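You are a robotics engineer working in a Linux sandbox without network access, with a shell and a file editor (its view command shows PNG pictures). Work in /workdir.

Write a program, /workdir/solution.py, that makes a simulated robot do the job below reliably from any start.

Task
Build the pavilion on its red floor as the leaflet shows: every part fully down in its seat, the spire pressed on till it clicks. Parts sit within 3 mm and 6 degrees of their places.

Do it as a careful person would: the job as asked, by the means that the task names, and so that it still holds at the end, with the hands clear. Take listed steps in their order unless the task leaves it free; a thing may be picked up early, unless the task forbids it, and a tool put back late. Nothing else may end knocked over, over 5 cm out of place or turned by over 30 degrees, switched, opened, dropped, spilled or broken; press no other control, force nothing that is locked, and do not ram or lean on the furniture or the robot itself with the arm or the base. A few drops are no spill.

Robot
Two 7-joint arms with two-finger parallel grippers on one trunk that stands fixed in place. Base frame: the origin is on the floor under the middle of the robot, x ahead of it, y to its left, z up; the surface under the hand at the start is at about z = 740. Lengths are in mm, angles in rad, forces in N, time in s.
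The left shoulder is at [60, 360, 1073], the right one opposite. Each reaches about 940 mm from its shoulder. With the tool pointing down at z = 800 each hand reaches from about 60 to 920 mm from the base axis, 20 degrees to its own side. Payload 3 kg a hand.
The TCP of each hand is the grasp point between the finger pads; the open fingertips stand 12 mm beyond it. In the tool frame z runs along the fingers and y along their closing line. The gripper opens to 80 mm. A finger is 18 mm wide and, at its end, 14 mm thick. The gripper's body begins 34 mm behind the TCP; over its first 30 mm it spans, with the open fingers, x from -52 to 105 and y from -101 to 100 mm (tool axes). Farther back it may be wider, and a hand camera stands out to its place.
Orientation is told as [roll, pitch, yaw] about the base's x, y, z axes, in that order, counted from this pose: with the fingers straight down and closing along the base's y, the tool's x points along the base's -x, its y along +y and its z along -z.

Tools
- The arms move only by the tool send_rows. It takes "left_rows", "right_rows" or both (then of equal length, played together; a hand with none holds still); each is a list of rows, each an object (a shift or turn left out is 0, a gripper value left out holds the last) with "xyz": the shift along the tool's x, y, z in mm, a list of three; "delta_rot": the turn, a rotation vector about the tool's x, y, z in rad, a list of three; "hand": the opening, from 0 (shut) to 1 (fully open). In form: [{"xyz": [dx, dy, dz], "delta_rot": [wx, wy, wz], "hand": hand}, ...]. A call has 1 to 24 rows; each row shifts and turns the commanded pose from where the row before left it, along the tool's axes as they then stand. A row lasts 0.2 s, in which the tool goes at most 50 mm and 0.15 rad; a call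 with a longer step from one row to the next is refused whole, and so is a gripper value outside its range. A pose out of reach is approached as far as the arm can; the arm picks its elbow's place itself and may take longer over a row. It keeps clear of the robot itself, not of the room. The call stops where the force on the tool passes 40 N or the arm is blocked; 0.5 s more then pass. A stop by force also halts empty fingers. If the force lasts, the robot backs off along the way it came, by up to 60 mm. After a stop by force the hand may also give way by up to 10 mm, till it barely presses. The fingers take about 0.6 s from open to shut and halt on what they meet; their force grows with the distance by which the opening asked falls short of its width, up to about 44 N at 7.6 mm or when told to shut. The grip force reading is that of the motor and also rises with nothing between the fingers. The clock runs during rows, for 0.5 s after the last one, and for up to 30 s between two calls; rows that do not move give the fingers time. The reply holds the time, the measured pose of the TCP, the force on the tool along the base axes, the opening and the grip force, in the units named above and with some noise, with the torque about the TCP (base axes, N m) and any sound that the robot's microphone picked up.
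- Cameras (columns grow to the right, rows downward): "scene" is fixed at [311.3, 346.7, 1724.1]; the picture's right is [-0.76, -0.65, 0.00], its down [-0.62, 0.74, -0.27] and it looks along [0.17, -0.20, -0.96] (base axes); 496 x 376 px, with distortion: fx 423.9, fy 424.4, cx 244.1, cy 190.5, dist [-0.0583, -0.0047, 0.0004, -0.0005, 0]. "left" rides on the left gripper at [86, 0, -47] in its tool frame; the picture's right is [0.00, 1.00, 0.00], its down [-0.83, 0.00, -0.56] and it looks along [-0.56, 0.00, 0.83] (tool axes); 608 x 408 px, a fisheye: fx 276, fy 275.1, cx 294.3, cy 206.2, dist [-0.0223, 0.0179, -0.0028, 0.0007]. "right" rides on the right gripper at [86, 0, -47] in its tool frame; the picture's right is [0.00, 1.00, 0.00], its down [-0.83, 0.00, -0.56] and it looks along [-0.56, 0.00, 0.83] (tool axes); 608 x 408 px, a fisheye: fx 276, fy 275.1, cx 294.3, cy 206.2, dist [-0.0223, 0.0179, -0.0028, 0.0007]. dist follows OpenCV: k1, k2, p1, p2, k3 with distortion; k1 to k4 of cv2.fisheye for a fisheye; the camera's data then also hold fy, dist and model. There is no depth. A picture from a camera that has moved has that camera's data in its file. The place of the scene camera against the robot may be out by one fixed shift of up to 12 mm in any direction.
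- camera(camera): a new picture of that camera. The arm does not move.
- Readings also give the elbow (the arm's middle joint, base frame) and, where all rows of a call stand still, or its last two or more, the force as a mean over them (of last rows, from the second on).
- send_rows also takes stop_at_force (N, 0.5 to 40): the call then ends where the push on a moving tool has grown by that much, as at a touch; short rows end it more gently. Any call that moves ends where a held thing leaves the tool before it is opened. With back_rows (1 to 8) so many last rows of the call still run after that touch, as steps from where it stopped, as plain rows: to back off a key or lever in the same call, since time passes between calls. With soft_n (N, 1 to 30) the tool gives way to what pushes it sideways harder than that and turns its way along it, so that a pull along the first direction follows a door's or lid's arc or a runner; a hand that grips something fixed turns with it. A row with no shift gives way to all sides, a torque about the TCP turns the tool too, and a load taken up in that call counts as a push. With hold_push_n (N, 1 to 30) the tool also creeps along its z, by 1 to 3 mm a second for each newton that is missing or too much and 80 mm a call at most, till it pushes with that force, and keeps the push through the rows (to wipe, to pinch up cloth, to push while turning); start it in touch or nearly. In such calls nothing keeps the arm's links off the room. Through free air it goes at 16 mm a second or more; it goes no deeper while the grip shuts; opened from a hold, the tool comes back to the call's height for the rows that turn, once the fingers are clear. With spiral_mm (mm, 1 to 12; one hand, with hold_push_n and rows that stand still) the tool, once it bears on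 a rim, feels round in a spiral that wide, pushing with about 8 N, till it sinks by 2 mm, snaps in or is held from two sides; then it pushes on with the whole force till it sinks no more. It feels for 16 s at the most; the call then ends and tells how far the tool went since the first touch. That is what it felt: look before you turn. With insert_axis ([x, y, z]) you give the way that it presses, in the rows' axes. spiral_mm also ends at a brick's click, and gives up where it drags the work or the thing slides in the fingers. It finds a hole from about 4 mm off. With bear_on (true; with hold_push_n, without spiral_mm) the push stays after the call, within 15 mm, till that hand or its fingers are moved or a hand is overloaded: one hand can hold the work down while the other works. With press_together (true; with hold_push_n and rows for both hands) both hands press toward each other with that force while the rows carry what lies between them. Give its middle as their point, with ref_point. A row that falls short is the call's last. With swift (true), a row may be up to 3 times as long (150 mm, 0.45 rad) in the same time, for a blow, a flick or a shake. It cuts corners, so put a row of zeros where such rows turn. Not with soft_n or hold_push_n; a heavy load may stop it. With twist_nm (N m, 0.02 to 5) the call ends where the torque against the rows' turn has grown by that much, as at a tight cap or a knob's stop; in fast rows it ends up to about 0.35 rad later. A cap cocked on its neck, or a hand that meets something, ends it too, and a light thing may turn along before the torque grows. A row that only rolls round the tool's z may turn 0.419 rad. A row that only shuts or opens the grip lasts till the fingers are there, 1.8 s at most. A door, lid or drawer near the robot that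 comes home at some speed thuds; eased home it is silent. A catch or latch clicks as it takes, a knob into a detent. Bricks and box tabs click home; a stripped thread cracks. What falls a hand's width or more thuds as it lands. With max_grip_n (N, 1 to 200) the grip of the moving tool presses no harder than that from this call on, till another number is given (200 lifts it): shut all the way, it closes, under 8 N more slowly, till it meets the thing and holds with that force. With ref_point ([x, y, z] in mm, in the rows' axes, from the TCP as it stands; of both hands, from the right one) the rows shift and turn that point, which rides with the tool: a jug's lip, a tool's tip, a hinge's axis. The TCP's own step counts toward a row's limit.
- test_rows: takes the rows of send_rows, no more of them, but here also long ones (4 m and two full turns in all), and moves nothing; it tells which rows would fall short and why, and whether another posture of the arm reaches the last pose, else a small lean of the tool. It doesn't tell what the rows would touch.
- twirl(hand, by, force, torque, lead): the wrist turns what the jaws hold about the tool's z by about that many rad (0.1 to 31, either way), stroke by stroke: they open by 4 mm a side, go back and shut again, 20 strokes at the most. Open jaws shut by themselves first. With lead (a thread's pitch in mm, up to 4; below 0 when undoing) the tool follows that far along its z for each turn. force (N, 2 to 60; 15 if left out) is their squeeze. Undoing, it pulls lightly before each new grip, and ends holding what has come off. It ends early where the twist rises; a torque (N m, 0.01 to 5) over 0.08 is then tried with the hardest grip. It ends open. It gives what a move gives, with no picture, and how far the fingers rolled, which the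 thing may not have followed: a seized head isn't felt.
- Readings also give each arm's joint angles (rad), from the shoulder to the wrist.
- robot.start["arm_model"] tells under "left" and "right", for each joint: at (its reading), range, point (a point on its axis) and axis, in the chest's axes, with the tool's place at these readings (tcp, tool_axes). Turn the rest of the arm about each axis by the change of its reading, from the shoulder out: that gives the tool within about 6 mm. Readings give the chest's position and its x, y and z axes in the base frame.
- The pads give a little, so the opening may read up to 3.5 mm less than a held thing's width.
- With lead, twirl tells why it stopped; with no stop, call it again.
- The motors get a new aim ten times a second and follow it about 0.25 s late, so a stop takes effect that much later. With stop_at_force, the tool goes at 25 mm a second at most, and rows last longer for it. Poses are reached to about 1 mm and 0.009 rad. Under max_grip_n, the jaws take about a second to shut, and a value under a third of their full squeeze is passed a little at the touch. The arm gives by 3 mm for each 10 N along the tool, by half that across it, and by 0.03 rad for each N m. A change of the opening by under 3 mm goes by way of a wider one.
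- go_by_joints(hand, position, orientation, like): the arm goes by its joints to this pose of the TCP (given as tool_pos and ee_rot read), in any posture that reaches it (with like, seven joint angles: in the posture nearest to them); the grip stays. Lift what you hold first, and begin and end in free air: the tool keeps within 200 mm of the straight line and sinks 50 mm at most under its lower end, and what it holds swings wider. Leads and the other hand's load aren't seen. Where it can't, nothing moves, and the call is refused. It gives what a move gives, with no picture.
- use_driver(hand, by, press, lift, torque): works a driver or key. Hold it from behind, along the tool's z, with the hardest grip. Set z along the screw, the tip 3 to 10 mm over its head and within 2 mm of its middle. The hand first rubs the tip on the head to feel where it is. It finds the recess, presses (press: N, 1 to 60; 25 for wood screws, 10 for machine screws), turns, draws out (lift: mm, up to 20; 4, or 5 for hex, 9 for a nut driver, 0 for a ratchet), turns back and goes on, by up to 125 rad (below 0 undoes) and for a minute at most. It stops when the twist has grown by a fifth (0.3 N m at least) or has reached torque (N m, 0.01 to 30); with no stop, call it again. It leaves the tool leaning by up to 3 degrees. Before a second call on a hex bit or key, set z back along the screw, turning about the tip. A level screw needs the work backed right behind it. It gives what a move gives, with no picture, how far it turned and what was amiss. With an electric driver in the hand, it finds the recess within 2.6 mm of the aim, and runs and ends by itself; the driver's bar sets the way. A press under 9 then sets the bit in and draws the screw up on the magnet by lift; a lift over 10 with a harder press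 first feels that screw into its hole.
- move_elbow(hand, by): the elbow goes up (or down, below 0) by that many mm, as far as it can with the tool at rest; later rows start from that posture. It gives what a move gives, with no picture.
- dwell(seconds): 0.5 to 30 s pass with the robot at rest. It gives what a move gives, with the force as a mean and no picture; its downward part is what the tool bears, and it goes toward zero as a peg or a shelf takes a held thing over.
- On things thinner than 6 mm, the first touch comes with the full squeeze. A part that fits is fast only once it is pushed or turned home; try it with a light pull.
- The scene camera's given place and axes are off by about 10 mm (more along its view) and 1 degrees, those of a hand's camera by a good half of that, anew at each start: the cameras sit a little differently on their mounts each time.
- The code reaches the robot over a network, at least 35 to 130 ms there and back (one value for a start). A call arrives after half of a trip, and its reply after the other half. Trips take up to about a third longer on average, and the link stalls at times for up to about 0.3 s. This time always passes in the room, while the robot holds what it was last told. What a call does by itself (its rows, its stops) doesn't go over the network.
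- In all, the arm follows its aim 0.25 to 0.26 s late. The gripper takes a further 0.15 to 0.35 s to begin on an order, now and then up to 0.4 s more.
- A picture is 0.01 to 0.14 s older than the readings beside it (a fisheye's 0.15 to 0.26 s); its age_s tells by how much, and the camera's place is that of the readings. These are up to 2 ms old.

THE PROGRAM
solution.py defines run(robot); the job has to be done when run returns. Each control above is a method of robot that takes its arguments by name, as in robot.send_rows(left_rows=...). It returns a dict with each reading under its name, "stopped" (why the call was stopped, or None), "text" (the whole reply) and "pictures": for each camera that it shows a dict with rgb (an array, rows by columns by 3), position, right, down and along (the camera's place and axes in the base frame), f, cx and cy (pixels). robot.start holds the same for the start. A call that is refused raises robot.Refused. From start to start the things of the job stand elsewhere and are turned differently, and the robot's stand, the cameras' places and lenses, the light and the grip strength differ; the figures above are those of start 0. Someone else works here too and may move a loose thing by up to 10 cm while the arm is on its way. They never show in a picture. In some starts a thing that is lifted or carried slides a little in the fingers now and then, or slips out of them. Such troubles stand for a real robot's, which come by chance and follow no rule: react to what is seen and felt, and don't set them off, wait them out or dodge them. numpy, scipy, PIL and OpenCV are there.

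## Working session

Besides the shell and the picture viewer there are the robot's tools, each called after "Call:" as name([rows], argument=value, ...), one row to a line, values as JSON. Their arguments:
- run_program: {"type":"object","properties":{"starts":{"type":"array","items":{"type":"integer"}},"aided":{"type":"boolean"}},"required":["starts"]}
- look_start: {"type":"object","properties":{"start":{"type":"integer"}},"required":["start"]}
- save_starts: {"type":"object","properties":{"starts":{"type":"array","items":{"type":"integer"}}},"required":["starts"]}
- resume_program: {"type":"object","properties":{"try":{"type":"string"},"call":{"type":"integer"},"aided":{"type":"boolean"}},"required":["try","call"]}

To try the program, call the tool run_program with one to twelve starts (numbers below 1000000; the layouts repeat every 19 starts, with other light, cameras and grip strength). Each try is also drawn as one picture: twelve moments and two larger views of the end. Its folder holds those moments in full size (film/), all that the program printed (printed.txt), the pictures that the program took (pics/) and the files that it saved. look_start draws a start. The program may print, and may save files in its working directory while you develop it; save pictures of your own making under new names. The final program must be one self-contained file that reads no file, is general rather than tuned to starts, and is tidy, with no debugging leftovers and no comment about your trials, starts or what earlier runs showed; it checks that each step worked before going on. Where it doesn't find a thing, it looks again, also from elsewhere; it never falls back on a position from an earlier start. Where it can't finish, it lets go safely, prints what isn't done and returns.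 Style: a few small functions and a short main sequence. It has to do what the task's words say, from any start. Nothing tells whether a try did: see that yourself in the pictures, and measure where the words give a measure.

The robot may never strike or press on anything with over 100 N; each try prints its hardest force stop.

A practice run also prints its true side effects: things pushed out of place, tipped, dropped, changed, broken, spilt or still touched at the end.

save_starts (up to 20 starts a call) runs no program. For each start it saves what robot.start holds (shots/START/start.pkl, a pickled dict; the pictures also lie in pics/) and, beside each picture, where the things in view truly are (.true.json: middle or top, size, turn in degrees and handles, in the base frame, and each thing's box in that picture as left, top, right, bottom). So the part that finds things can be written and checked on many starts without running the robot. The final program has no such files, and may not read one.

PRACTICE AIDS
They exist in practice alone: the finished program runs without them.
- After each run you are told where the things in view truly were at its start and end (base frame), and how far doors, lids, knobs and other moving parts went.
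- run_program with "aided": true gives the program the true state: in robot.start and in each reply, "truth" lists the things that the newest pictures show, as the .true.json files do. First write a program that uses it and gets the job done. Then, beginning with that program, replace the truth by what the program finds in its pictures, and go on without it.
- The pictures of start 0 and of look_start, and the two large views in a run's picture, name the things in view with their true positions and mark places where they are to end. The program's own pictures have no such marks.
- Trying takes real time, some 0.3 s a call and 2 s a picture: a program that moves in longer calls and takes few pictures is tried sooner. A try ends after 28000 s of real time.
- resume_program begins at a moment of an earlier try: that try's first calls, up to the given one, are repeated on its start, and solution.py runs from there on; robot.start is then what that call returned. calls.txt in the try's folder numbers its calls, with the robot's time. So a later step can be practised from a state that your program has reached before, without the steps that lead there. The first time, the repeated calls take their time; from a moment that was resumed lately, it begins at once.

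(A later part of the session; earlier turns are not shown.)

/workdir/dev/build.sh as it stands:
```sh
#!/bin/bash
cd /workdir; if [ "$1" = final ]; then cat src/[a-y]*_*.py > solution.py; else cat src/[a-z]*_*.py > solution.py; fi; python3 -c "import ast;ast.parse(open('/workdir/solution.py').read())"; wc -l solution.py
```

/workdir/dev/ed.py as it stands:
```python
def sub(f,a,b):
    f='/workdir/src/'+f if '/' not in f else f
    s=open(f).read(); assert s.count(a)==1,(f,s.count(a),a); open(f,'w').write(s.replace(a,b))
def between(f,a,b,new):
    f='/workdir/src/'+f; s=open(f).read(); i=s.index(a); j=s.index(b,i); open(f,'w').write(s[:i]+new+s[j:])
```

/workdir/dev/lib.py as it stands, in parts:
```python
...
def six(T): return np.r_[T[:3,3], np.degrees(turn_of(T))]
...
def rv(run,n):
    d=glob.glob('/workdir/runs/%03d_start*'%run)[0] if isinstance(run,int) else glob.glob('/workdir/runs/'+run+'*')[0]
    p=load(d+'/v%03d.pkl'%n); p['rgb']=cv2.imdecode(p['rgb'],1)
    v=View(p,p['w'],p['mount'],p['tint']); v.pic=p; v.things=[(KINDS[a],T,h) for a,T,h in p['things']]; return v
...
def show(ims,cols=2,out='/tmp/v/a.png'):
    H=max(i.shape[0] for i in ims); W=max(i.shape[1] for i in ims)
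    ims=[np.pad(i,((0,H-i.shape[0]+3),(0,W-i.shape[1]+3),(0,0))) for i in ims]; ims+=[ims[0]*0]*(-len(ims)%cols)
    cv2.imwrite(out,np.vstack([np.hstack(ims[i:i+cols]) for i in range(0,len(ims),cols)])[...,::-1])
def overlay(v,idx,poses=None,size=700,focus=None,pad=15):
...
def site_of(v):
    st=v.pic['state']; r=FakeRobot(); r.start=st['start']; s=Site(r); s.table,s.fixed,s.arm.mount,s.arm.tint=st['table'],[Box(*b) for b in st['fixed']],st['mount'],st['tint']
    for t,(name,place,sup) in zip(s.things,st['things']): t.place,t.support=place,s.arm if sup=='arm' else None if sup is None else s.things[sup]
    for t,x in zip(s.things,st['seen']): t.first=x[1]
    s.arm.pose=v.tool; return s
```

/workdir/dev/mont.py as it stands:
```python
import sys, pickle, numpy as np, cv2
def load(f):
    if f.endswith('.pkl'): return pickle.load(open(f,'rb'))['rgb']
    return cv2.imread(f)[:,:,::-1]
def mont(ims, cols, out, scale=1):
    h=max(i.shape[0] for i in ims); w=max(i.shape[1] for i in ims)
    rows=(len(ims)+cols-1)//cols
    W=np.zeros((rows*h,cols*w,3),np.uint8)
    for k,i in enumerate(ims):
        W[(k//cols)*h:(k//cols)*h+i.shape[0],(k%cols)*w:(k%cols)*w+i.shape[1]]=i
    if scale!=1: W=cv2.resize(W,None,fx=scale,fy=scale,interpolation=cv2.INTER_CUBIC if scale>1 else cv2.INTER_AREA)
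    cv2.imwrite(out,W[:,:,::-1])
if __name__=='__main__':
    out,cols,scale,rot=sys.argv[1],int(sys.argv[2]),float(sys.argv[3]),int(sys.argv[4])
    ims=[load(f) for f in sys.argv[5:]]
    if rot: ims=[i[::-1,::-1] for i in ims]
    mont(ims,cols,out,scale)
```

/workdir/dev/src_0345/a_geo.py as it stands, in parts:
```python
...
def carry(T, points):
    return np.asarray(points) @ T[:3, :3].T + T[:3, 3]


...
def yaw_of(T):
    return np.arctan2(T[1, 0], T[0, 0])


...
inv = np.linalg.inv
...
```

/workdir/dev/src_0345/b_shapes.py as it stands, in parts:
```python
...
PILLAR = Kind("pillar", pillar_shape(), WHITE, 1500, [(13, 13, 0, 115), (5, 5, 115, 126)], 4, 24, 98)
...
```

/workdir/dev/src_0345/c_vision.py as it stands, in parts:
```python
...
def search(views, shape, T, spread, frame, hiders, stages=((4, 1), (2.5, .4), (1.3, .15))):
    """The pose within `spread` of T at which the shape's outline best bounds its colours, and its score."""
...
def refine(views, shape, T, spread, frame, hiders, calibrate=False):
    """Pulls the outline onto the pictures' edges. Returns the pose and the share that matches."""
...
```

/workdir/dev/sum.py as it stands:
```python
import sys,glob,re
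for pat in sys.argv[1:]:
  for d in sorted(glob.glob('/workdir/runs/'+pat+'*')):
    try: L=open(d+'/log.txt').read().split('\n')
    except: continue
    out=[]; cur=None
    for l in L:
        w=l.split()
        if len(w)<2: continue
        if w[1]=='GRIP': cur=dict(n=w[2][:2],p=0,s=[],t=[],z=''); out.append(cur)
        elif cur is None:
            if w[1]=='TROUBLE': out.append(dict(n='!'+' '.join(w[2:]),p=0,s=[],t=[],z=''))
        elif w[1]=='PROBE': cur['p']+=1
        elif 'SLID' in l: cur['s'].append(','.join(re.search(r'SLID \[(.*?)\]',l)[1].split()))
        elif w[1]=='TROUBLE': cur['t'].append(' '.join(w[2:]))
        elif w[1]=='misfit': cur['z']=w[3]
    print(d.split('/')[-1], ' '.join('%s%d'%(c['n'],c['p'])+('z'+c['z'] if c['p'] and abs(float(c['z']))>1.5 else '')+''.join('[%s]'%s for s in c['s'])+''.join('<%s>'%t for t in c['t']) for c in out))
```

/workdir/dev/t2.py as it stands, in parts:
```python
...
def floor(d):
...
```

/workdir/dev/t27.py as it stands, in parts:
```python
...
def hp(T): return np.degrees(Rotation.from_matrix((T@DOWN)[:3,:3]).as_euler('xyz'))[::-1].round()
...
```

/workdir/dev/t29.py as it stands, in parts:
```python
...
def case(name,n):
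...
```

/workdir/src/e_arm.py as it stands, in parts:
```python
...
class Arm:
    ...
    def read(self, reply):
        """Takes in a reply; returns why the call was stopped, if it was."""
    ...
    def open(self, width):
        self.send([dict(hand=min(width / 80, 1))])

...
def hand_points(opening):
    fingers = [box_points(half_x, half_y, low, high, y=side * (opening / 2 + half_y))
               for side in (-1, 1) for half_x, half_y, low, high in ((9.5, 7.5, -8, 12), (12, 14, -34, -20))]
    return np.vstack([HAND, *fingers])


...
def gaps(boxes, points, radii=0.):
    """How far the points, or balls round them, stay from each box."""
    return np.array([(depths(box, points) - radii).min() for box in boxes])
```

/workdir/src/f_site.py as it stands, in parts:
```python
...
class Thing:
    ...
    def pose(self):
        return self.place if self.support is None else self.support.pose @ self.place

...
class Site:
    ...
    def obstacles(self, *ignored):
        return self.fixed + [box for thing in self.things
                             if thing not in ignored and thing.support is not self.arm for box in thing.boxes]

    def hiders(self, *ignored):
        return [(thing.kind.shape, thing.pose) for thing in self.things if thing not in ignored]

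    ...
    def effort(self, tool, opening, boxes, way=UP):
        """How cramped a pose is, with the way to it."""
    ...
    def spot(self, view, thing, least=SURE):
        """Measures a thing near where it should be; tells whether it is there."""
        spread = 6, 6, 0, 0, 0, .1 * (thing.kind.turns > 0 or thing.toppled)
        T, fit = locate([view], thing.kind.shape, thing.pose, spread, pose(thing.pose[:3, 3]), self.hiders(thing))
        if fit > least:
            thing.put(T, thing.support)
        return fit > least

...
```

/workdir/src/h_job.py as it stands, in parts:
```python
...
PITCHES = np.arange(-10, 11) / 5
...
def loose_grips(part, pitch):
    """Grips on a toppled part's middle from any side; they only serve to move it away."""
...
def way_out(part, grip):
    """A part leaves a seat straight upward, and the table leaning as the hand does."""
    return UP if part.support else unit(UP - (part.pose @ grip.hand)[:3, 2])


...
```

```bash
cd /workdir; python3 dev/sum.py 031; cat /tmp/a.txt | cut -c1-80 | paste - - ; awk '/GRIP pillar/{n++} n>=1' runs/031_start96/log.txt | grep -v swing | sed -n 1,110p | cut -c1-150
```

```text
031_start86 ur1 ra1 ra1 pi1 pi1 pi2 pi3 ro1 do1 sp1z-1.9[-1.7,0.1,0.3]
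031_start87 ur1 ra1z1.7[1.9,0.2,-1.2] ra1 pi2[1.2,0.1,-0.3] pi1 pi1 pi1 ro1 do1 sp1
031_start88 ur1 ur0 ra1 ra1 pi1 pi1 pi1 pi1 ro1 do1 sp1
031_start89 ur1 ur0 ra0 ra4 ra1[0.1,-0.1,2.] pi1 pi1 pi1 pi1 ro1 do1 sp1
031_start90 ur1 ur0 ra1 ra1 pi1 pi1[0.7,-0.2,3.7] pi1[-0.2,0.1,2.4] pi1 ro1[-0.3,-0.2,6.5] do1 sp1
031_start91 ur1 ra0 ra1 ra1 pi1[0.4,-0.1,2.8] pi1 pi2 pi2[0.2,-0.5,3.4] ro1[-0.2,0.3,3.2][0.2,-0.2,5.6] do1 sp1
031_start92 ur1 ra1 ra1 pi1 pi1 pi1 pi1 ro1 do1 sp1
031_start93 ur1 ra1 ra1 pi1 pi1[-0.2,-0.5,2.4] pi1 pi1[0.,-0.,3.] ro1 do1 sp1
031_start94 ur1 ra1 ra1 pi1 pi3 pi2 pi1 ro0<the roof is not where it was> ro1 do1 sp1
031_start95 ur1[0.7,0.,-0.7] ra0 ra1 ra1 pi1 pi1 pi1 pi1 ro1[0.3,-0.1,4.1] do1 sp1
031_start96 ur1[0.,-0.,0.3] ra1 ra1 pi2[2.,0.1,-0.7] pi1[1.3,-0.,0.] pi16[1.8,-0.4,-0.5][1.9,0.1,-0.2]<the pillar does not go into its seat><the pillar does not go into its seat> pi1[1.3,-0.1,-0.7] pi1 ro1 do1 sp1
031_start97 ur1 ra1 ra1 pi1 pi1 pi1 pi1 ro1 do1 sp1
0 L16 dome [468. 205.] gap 115 table t34 e3.9  27s	1 L8 dome [472. 132.] gap 5 table t122 e5.0  411s
2 L15 dome [579.  63.] gap 132 table t122 e3.8  445s	3 L15 dome [606. 141.] gap 20 BLOCKED here 344 93s
4 L13 dome [425. 196.] gap 22 BLOCKED here 343 106s	5 L12 dome [452.  88.] gap 15 table t122 e11.7  202s
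6 L8 dome [374.  83.] gap 98 table t122 e11.4  96s	7 L17 dome [550. 185.] gap 19 BLOCKED here 344 33s
8 L13 dome [413. 231.] gap 9 BLOCKED here 332 34s	
 222 GRIP pillar 0.1 at [727.1 385.9 748. ] tilt 0 h [ 0.  0. 98.] 24 True yaw,pitch [-142.4    0.     0. ]
 234   v40 spot pillar 0.71 d [0.1 0.1 0.  0.  0.  0.2] [727.2 386.  748. ]
 238   v41 spot pillar 0.83 d [-0.2 -0.2  0.   0.   0.   0. ] [727.1 385.7 748. ]
 241   v42 spot pillar 0.87 d [-0.3 -0.4  0.   0.   0.  -2. ] [726.8 385.3 748. ]
 246   closed 17.4 [ 0.  -0.1 -0.3]
 246   v43 spot pillar 0.76 d [-0.9 -0.3  0.   0.   0.  -1.8] [725.9 385.1 748. ]
 249   v44 held pillar
 253   v45 held pillar SLID [ 2.   0.1 -0.7] [-0.   0.2 -0.2]
 253   v45 spot floor 0.92 d [ 1.6 -1.1  0.   0.   0.   0. ] [657.7 223.5 740. ]
 253   misfit 3.94 35.8 0.010 [ 3.7 -1.2]
 257   v46 held pillar
 257   v46 spot floor 0.96 d [-0.3 -0.1  0.   0.   0.  -0.3] [657.4 223.4 740. ]
 257   misfit 0.21 11.3 0.015 [ 0.  -0.2]
 259   v47 held pillar
 259   v47 spot floor 0.94 d [-0.2  0.2  0.   0.   0.  -0. ] [657.2 223.6 740. ]
 259   misfit 0.20 1.3 0.015 [ 0.  -0.2]
 262   PROBE F [-1.2  0.1  7.2] [-0.6  0.9 -2.5]
 263   v48 held pillar
 263   v48 spot floor 0.94 d [0.3 0.2 0.  0.  0.  0. ] [657.5 223.8 740. ]
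 263   misfit 0.21 -0.8 0.007 [-0.2 -0. ]
 266   PROBE F [ 1.2  0.  -0.8] [-0.7  1.   0.2]
 269   REPLY the force on the tool changed by a [] F [-0.4  0.4  1.2] w 17.4
 269   misfit 1.15 0.4 0.009 [-1.   0.6]
 273   v49 spot floor 0.90 d [-0.7 -2.4  0.   0.   0.   0. ] [656.7 221.4 740. ]
 273   v49 spot pillar 0.76 d [ 0.4 -0.3  0.   0.   0.   2.1] [666.6 294.  753. ]
 273 GRIP pillar 0.1 at [618. 400. 748.] tilt 0 h [ 0. -0. 98.] 24 True yaw,pitch [-52.4  -0.    0. ]
 282   v50 spot pillar 0.74 d [-0.1  0.1  0.   0.   0.   0.4] [617.9 400.1 748. ]
 285   v51 spot pillar 0.84 d [ 0.2 -0.4  0.   0.   0.   0.1] [618.1 399.7 748. ]
 289   v52 spot pillar 0.87 d [-0.1  0.1  0.   0.   0.  -0.3] [618.  399.8 748. ]
 293   closed 17.7 [ 0.7  0.  -0.1]
 293   v53 spot pillar 0.74 d [ 0.4 -0.7  0.   0.   0.   0.4] [618.4 399.  748. ]
 296   v54 held pillar SLID [ 1.3 -0.   0. ] [-0.   0.7 -0.2]
 301   v55 held pillar
 301   v55 spot floor 0.87 d [0.4 1.9 0.  0.  0.  0.6] [657.1 223.3 740. ]
 301   misfit 1.09 34.9 0.008 [ 0.9 -0.6]
 304   v56 held pillar
 304   v56 spot floor 0.86 d [ 0.1 -1.4  0.   0.   0.  -0.5] [657.2 221.9 740. ]
 304   misfit 1.36 11.0 0.004 [0.8 1.1]
 307   v57 held pillar
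 307   v57 spot floor 0.88 d [-0.1 -0.5  0.   0.   0.  -0.1] [657.1 221.4 740. ]
 307   misfit 1.28 1.3 0.004 [0.  1.3]
 310   PROBE F [-0.1 -0.6  0.2] [-0.6 -0.   1. ]
 313   REPLY the force on the tool changed by a [] F [-1.1  1.3  0.7] w 17.7
 313   misfit 2.01 -0.1 0.002 [-1.8 -0.8]
 316   v58 spot floor 0.68 d [ 0.6 -0.2  0.   0.   0.   0.1] [657.7 221.3 740. ]
 316   v58 spot pillar 0.74 d [ 1.5 -0.4  0.   0.   0.   0.2] [585.6 230.5 753. ]
 316 GRIP pillar 0.0 at [736.3 457.3 748. ] tilt 0 h [ 0.  0. 98.] 24 True yaw,pitch [-52.4  -0.    0. ]
 326   v59 spot pillar 0.75 d [-0.1  0.4  0.   0.   0.   0.8] [736.2 457.7 748. ]
 329   v60 spot pillar 0.85 d [ 0.3 -0.5  0.   0.   0.   0.6] [736.5 457.2 748. ]
 333   v61 spot pillar 0.85 d [ 0.  -0.1  0.   0.   0.  -1.9] [736.6 457.1 748. ]
 337   closed 17.7 [ 0.4  0.7 -0.2]
 337   v62 spot pillar 0.79 d [ 1.4 -1.5  0.   0.   0.  11.5] [738.  455.6 748. ]
 341   v63 held pillar
 347   v64 held pillar
 347   v64 spot floor 0.68 d [ 0.8 -0.1  0.   0.   0.   0.3] [657.9 221.3 740. ]
 347   misfit 1.71 35.2 0.004 [ 1.7 -0. ]
 351   v65 held pillar
 351   v65 spot floor 0.64 d [ 0.  -0.5  0.   0.   0.  -0.2] [657.9 220.8 740. ]
 351   misfit 0.31 11.5 0.005 [-0.1  0.3]
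 353   v66 held pillar
 353   v66 spot floor 0.81 d [0.4 0.8 0.  0.  0.  0.2] [658.3 221.6 740. ]
 353   misfit 1.06 1.3 0.004 [ 0.9 -0.6]
 356   PROBE F [0.1 0.5 2.8] [-0.9 -0.3 -1.6]
 357   REPLY the force on the tool changed by a [] F [-0.2  0.7  0.8] w 17.7
 357   misfit 0.72 14.1 0.003 [-0.6 -0.3]
 358   v67 held pillar
 358   v67 spot floor 0.68 d [-0.5 -0.3  0.   0.   0.  -0.2] [657.8 221.2 740. ]
 358   misfit 1.51 0.4 0.005 [-0.2  1.5]
 361   PROBE F [-0.4  0.7  2.9] [-0.5 -1.2 -1.7]
 362   REPLY the force on the tool changed by a [] F [0.1 0.5 0.8] w 17.7
 362   misfit 2.03 14.3 0.003 [-1.8 -1. ]
 363   v68 held pillar SLID [ 1.8 -0.4 -0.5] [ 0.2  0.6 -0. ]
 363   v68 spot floor 0.76 d [ 0.2  0.1  0.   0.   0.  -0. ] [658.  221.3 740. ]
 363   misfit 3.13 -0.0 0.016 [ 3.1 -0.3]
 366   PROBE F [-0.5 -0.8  4.3] [-0.9  0.1 -2.2]
 367   v69 held pillar
 367   v69 spot floor 0.76 d [0.5 0.2 0.  0.  0.  0.1] [658.4 221.5 740. ]
 367   misfit 0.77 -0.1 0.007 [-0.8 -0. ]
 370   PROBE F [-1.5 -0.3  5.3] [-0.5 -0.1 -2.1]
 371   v70 held pillar
 371   v70 spot floor 0.73 d [-0.3 -0.2  0.   0.   0.  -0.1] [658.1 221.3 740. ]
 371   misfit 0.42 -1.1 0.007 [0.3 0.3]
 374   PROBE F [0.7 0.6 4.3] [-0.2 -0.8 -2.2]
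 374   v71 held pillar
 374   v71 spot floor 0.74 d [ 0.1 -0.1  0.   0.   0.   0. ] [658.2 221.2 740. ]
 374   misfit 0.87 -0.2 0.007 [0.8 0.3]
 377   PROBE F [0.  1.1 4.4] [-0.1 -0.  -2. ]
 378   v72 held pillar
 378   v72 spot floor 0.75 d [0.  0.3 0.  0.  0.  0. ] [658.3 221.5 740. ]
 378   misfit 0.91 0.3 0.007 [ 0.4 -0.8]
 381   PROBE F [ 0.1 -1.1  4.8] [-0.2  0.2 -2. ]
 382   v73 held pillar
 382   v73 spot floor 0.75 d [ 0.  -0.1  0.   0.   0.   0.1] [658.3 221.4 740. ]
 382   misfit 0.71 -0.4 0.007 [-0.7 -0. ]
 385   PROBE F [-0.2  0.9  4.1] [-0.4 -0.  -2.1]
 386 TROUBLE the pillar does not go into its seat
 407 find floor True [657.8 221.6 740.0|0.0 0.0 37.8]
 407 find block True [622.7 436.1 740.0|-0.0 -0.0 -97.3]
 407 find roof True [764.6 -30.0 740.0|0.0 0.0 86.1]
 407 find dome True [556.7 55.7 740.0|0.0 0.0 0.2]
 407 find spire True [574.3 -11.9 740.0|0.0 0.0 -0.0]
 414   v78 held pillar SLID [ 1.9  0.1 -0.2] [-0.   1.  -0.1]
 414   v78 spot floor 0.78 d [ 0.6 -0.8  0.   0.   0.   0.3] [658.4 220.8 740. ]
 414   misfit 1.91 35.7 0.020 [0.8 1.7]
 418   v79 held pillar
 418   v79 spot floor 0.72 d [ 0.4  0.3  0.   0.   0.  -0.4] [658.8 221.1 740. ]
 418   misfit 0.89 11.4 0.010 [0.2 0.9]
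 420   v80 held pillar
 420   v80 spot floor 0.74 d [-0.5 -0.3  0.   0.   0.   0.1] [658.3 220.8 740. ]
 420   misfit 0.17 0.2 0.009 [ 0.1 -0.1]
```

```bash
cd /workdir && pkill -f t29.py; awk '/GRIP pillar/{n++} n>=3' runs/031_start96/log.txt | grep -v swing | sed -n '68,150p' | cut -c1-150 | grep -v "held pillar$\|spot floor"; cat > /tmp/p.py <<'E'
exec(open('/workdir/dev/lib.py').read())
ims=[]
for n in (61,62,63,64,68,78):
    v=rv('031_start96',n); i=[k for k,(kd,T,h) in enumerate(v.things) if kd is PILLAR and (h or (n<63 and abs(T[0,3]-736.5)<4 and abs(T[1,3]-457)<4))][0]
    ims.append(overlay(v,[i],size=420,pad=25))
show(ims,3)
E
python3 /tmp/p.py
```

```text
 424   misfit 0.33 -1.1 0.008 [ 0.1 -0.3]
 427   PROBE F [-0.6  0.7  5.8] [-0.5 -0.8 -2.4]
 428   misfit 0.20 -0.3 0.007 [ 0.1 -0.1]
 431   PROBE F [-0.2  0.   4.4] [ 0.2  0.6 -2.2]
 431   misfit 1.11 0.7 0.008 [-1.1  0. ]
 434   PROBE F [-1.2 -0.1  4.1] [-0.4 -0.4 -2.1]
 435   misfit 0.45 1.1 0.008 [0.4 0.1]
 438   PROBE F [-0.1 -0.5  3.8] [ 0.   0.3 -2.2]
 439   misfit 1.16 -0.2 0.008 [-0.2  1.1]
 442   PROBE F [-1.1  1.1  6.9] [ 0.2 -0.5 -2.3]
 443   misfit 0.32 0.1 0.007 [ 0.3 -0.1]
 446   PROBE F [-0.1  0.6  4.5] [-0.7 -0.6 -1.3]
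 447   misfit 2.72 0.1 0.009 [-2.7  0.6]
 450   PROBE F [-0.3 -0.5  4.4] [-0.3  0.5 -2.4]
 450 TROUBLE the pillar does not go into its seat
 472 find floor True [658.0 221.1 740.0|0.0 0.0 37.7]
 472 find block True [622.8 436.0 740.0|-0.0 -0.0 -97.4]
 472 find roof True [764.9 -30.1 740.0|0.0 0.0 86.1]
 472 find dome True [556.9 55.7 740.0|0.0 0.0 0.2]
 472 find spire True [574.6 -12.0 740.0|0.0 0.0 -0.0]
 484   REPLY the force on the tool changed by a [] F [0.5 1.1 0.2] w 17.7
 488 SET DOWN [517.4 124.1 740. ]
 488 GRIP pillar 0.0 at [517.4 124.1 740. ] tilt 0 h [ 0. -0. 98.] 24 True yaw,pitch [50.2  0.  -0. ]
 495   v93 spot pillar 0.69 d [ -1.7  -2.4   0.   -0.   -0.  -10.8] [515.7 121.8 740. ]
 498   v94 spot pillar 0.85 d [ 0.1  0.1  0.   0.   0.  -0.3] [515.8 121.8 740. ]
 502   v95 spot pillar 0.81 d [ 0.7  0.3  0.   0.  -0.  -0.9] [516.5 122.2 740. ]
 507   closed 17.8 [-0.2  0.9 -0.5]
 507   v96 spot pillar 0.81 d [-0.1  0.   0.   0.   0.   0.8] [516.5 122.2 740. ]
 522   v98 held pillar SLID [ 1.3 -0.1 -0.7] [ 0.  -0.   0.1]
 522   misfit 1.12 36.0 0.005 [1.1 0.1]
 525   misfit 1.07 11.5 0.005 [ 0.1 -1.1]
 528   misfit 0.26 0.3 0.005 [0.1 0.2]
 531   PROBE F [1.2 0.5 0.8] [ 0.2 -0.4  0.5]
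 534   REPLY the force on the tool changed by a [] F [-0.2 -0.2  1. ] w 17.8
 534   misfit 0.32 0.5 0.005 [-0.2  0.2]
 538   v101 spot pillar 0.77 d [-0.5 -0.4  0.   0.   0.   0.2] [648.2 148.8 753. ]
 538 GRIP pillar 0.0 at [627.4 471.7 748. ] tilt 0 h [ 0.  0. 98.] 24 True yaw,pitch [-52.4  -0.    0. ]
 551   v102 spot pillar 0.75 d [-0.2 -0.4  0.   0.   0.   0.9] [627.2 471.3 748. ]
 554   v103 spot pillar 0.87 d [ 0.1 -0.   0.   0.   0.  -0. ] [627.3 471.3 748. ]
 558   v104 spot pillar 0.87 d [ 0.  -0.   0.   0.   0.   0.2] [627.3 471.3 748. ]
 562   closed 17.6 [ 0.1  0.6 -0.5]
 562   v105 spot pillar 0.84 d [ 0.8  0.2  0.   0.   0.  -0.1] [628.1 471.4 748. ]
 573   misfit 1.68 35.6 0.005 [1.4 0.9]
 576   misfit 0.79 11.5 0.005 [ 0.2 -0.8]
 579   misfit 0.91 1.5 0.005 [ 0.1 -0.9]
 582   PROBE F [-1.1 -0.5 -0.6] [0.  0.4 0.3]
 584   REPLY the force on the tool changed by a [] F [ 0.3  0.2 -0.3] w 17.6
 584   misfit 1.28 0.2 0.004 [-1.3  0.3]
 588   v110 spot pillar 0.70 d [ 0.3 -0.4  0.   0.   0.   1. ] [731.3 211.7 753. ]
 588 GRIP roof 0.7 at [764.9 -30.1 740. ] tilt 0 h [ 0.  0. 29.] 52 True yaw,pitch [86.1 11.5  0. ]
 599   v111 spot roof 0.98 d [ 0.3  0.3  0.   0.   0.  -0.1] [765.2 -29.8 740. ]
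 602   v112 spot roof 0.97 d [ 0.  -0.3  0.   0.   0.   0. ] [765.3 -30.2 740. ]
 606   v113 spot roof 0.79 d [-0.1  0.   0.   0.   0.  -0. ] [765.2 -30.1 740. ]
 610   closed 51.6 [-0.5  0.1 -0.6]
 610   v114 spot roof 0.77 d [-0.2  0.2  0.   0.   0.  -0. ] [765.  -29.9 740. ]
```

View /tmp/v/a.png

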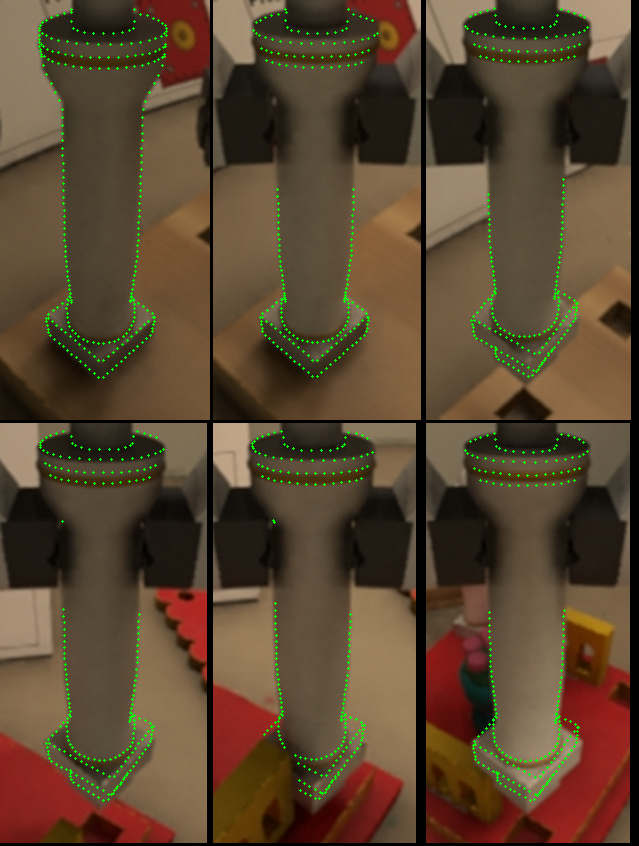

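```bash
cd /workdir && cat > /tmp/p.py <<'E'
import glob,re,numpy as np
rows=[]
for f in sorted(glob.glob('/workdir/runs/0[23][0-9]_start*/log.txt')):
    if int(f.split('/')[-2][:3])<28: continue
    prev=''
    for l in open(f):
        m=re.search(r'v(\d+) spot (\w+) ([\d.]+) d \[(.*?)\]',l)
        if m:
            d=np.array(m[4].split(),float); rows.append((f.split('/')[-2],int(m[1]),m[2],float(m[3]),d,'closed' in prev))
        prev=l
for name in ('urn','railing','pillar','roof','dome','spire'):
    D=np.array([r[4] for r in rows if r[2]==name and r[5] and r[3]>.65]); print(name,len(D),'xy',np.percentile(np.linalg.norm(D[:,:2],axis=1),[50,90,99]).round(1),'yaw',np.percentile(abs(D[:,5]),[50,90,99]).round(1))
for r in rows:
    if r[3]>.5 and (abs(r[4][5])>4 or (r[5] and np.linalg.norm(r[4][:2])>2.2)): print(r[0],r[1],r[2],r[3],r[4][[0,1,5]],'closed'*r[5])
E
python3 /tmp/p.py | head -70; cat > /tmp/q.py <<'E'
exec(open('/workdir/dev/lib.py').read())
v=rv('031_start96',62); s=site_of(v); p=[t for t in s.things if t.kind is PILLAR and abs(t.pose[0,3]-736.5)<4 and abs(t.pose[1,3]-457)<4][0]
spread=(6,6,0,0,0,.1); F=pose(p.pose[:3,3]); H=s.hiders(p)
for g in (p.pose, search([v],p.kind.shape,p.pose,spread,F,H)[0]):
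    T,f=refine([v],p.kind.shape,g,spread,F,H); print(six(inv(p.pose)@g),six(inv(p.pose)@T),f)
E
python3 /tmp/q.py
```

```text
urn 44 xy [0.5 1.  1.3] yaw [0. 0. 0.]
railing 92 xy [0.4 0.8 1.2] yaw [0.2 0.4 0.6]
pillar 147 xy [0.4 0.9 1.5] yaw [0.4 1.2 2.4]
roof 36 xy [0.4 0.8 1. ] yaw [0.  0.1 0.1]
dome 39 xy [0.3 0.7 1. ] yaw [0.  0.  3.7]
spire 39 xy [0.6 1.  1.5] yaw [0. 0. 0.]
029_start85 105 dome 0.72 [ 0.7 -0.5 -6. ] closed
029_start85 115 dome 1.0 [-0.7 -1.8  7.6] 
031_start91 54 pillar 0.69 [0.9 1.4 4.5] 
031_start96 62 pillar 0.79 [ 1.4 -1.5 11.5] closed
031_start96 93 pillar 0.69 [ -1.7  -2.4 -10.8] 
[0. 0. 0. 0. 0. 0.] [1.14 1.5  0.   0.   0.   5.8 ] 0.7791889183781436
[1.88 0.69 0.   0.   0.   5.3 ] [ 1.33  1.6   0.    0.    0.   11.47] 0.7940612134257878
```

```bash
cd /workdir && cat > /tmp/e.py <<'E'
exec(open('/workdir/dev/ed.py').read())
sub('f_site.py','''        spread = 6, 6, 0, 0, 0, .1 * (thing.kind.turns > 0 or thing.toppled)
''','''        spread = 6, 6, 0, 0, 0, (.025 if thing.support else .1) * (thing.kind.turns > 0 or thing.toppled)
''')
E
python3 /tmp/e.py; sed -i 's/,0,0,0,.1)/,0,0,0,.025)/' /tmp/q.py; python3 /tmp/q.py; cat > /tmp/p.py <<'E'
exec(open('/workdir/dev/t29.py').read().split("if __name__")[0])
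for n in (3,4,7):
    k,s,p,sup,q=case('dome',n); here=s.obstacles(p); R=[]
    print(p.pose[:3,3], s.floor.pose[:2,3], np.degrees(yaw_of(s.floor.pose)), p.pose[:3,2])
    for pitch in PITCHES[abs(PITCHES)<1.3]:
        G=list(loose_grips(p,pitch))
        for g in G:
            H=p.pose@g.hand; gp=gaps(here,carry(H,hand_points(min(80,round(g.width+20)))))
            R.append((gp.min().round(1),pitch,hp(H),g.width.round(),gp.argmin(),s.effort(H,min(80,round(g.width+20)),here,way_out(p,g))))
    print(len(R))
    for r in sorted(R,key=lambda r:-r[0])[:5]: print(r)
E
python3 /tmp/p.py
```

```text
[0. 0. 0. 0. 0. 0.] [ 1.18  1.45  0.    0.    0.   -0.57] 0.756148717653015
[1.86 0.63 0.   0.   0.   1.34] [1.24 1.57 0.   0.   0.   0.95] 0.7564594073594252Traceback (most recent call last):
  File "/tmp/p.py", line 1, in <module>
    exec(open('/workdir/dev/t29.py').read().split("if __name__")[0])
    ~~~~^^^^^^^^^^^^^^^^^^^^^^^^^^^^^^^^^^^^^^^^^^^^^^^^^^^^^^^^^^^^
  File "<string>", line 1
    exec(open('/workdir/dev/t27.py').read().split("
                                                  ^
SyntaxError: unterminated string literal (detected at line 1)
```

```bash
cd /workdir && sed -i "1s/.*/__name__='x'; exec(open('\/workdir\/dev\/t29.py').read())/" /tmp/p.py && python3 /tmp/p.py
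```

```text
[605.62 140.5  776.4 ] [717.66 248.69] -25.937057896360816 [ 0.7   0.47 -0.53]
38
(np.float64(-1.1), np.float64(1.0), array([-150.,   57.,    0.]), np.float64(52.0), np.int64(0), np.float64(125.61984895596652))
(np.float64(-1.1), np.float64(1.0), array([-135.,   57.,    0.]), np.float64(58.0), np.int64(0), np.float64(125.61984895596652))
(np.float64(-8.7), np.float64(0.4), array([15., 23.,  0.]), np.float64(58.0), np.int64(14), np.float64(201.69135040718186))
(np.float64(-8.9), np.float64(0.4), array([45., 23.,  0.]), np.float64(55.0), np.int64(14), np.float64(204.02664913646706))
(np.float64(-9.4), np.float64(-0.4), array([-165.,  -23.,    0.]), np.float64(58.0), np.int64(18), np.float64(208.82474696175353))
[425.25 195.92 775.8 ] [555.92 234.57] -72.4613034877366 [ 0.59 -0.61 -0.53]
34
(np.float64(-8.1), np.float64(-0.6), array([120., -34.,   0.]), np.float64(56.0), np.int64(14), np.float64(195.82155996700965))
(np.float64(-8.1), np.float64(0.6), array([-60.,  34.,  -0.]), np.float64(56.0), np.int64(14), np.float64(195.8215599670102))
(np.float64(-9.7), np.float64(1.0), array([135.,  57.,   0.]), np.float64(50.0), np.int64(18), np.float64(212.08546910859053))
(np.float64(-10.1), np.float64(-0.6), array([135., -34.,   0.]), np.float64(50.0), np.int64(14), np.float64(216.42647127248637))
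(np.float64(-10.1), np.float64(0.6), array([-45.,  34.,   0.]), np.float64(50.0), np.int64(14), np.float64(216.42647127248637))
[550.29 184.92 775.87] [671.3  247.06] -157.74952657765814 [ 0.18  0.83 -0.53]
36
(np.float64(-4.6), np.float64(1.0), array([-105.,   57.,    0.]), np.float64(51.0), np.int64(16), np.float64(160.73085895950018))
(np.float64(-9.7), np.float64(1.0), array([90., 57.,  0.]), np.float64(56.0), np.int64(18), np.float64(211.8220341291019))
(np.float64(-9.8), np.float64(0.8), array([90., 46.,  0.]), np.float64(56.0), np.int64(18), np.float64(213.20558728630402))
(np.float64(-9.9), np.float64(-0.4), array([-90., -23.,   0.]), np.float64(56.0), np.int64(18), np.float64(214.22021288759817))
(np.float64(-9.9), np.float64(0.4), array([90., 23., -0.]), np.float64(56.0), np.int64(18), np.float64(214.22021288759836))
```

```bash
cd /workdir && dev/build.sh
```

```text
1572 solution.py
```

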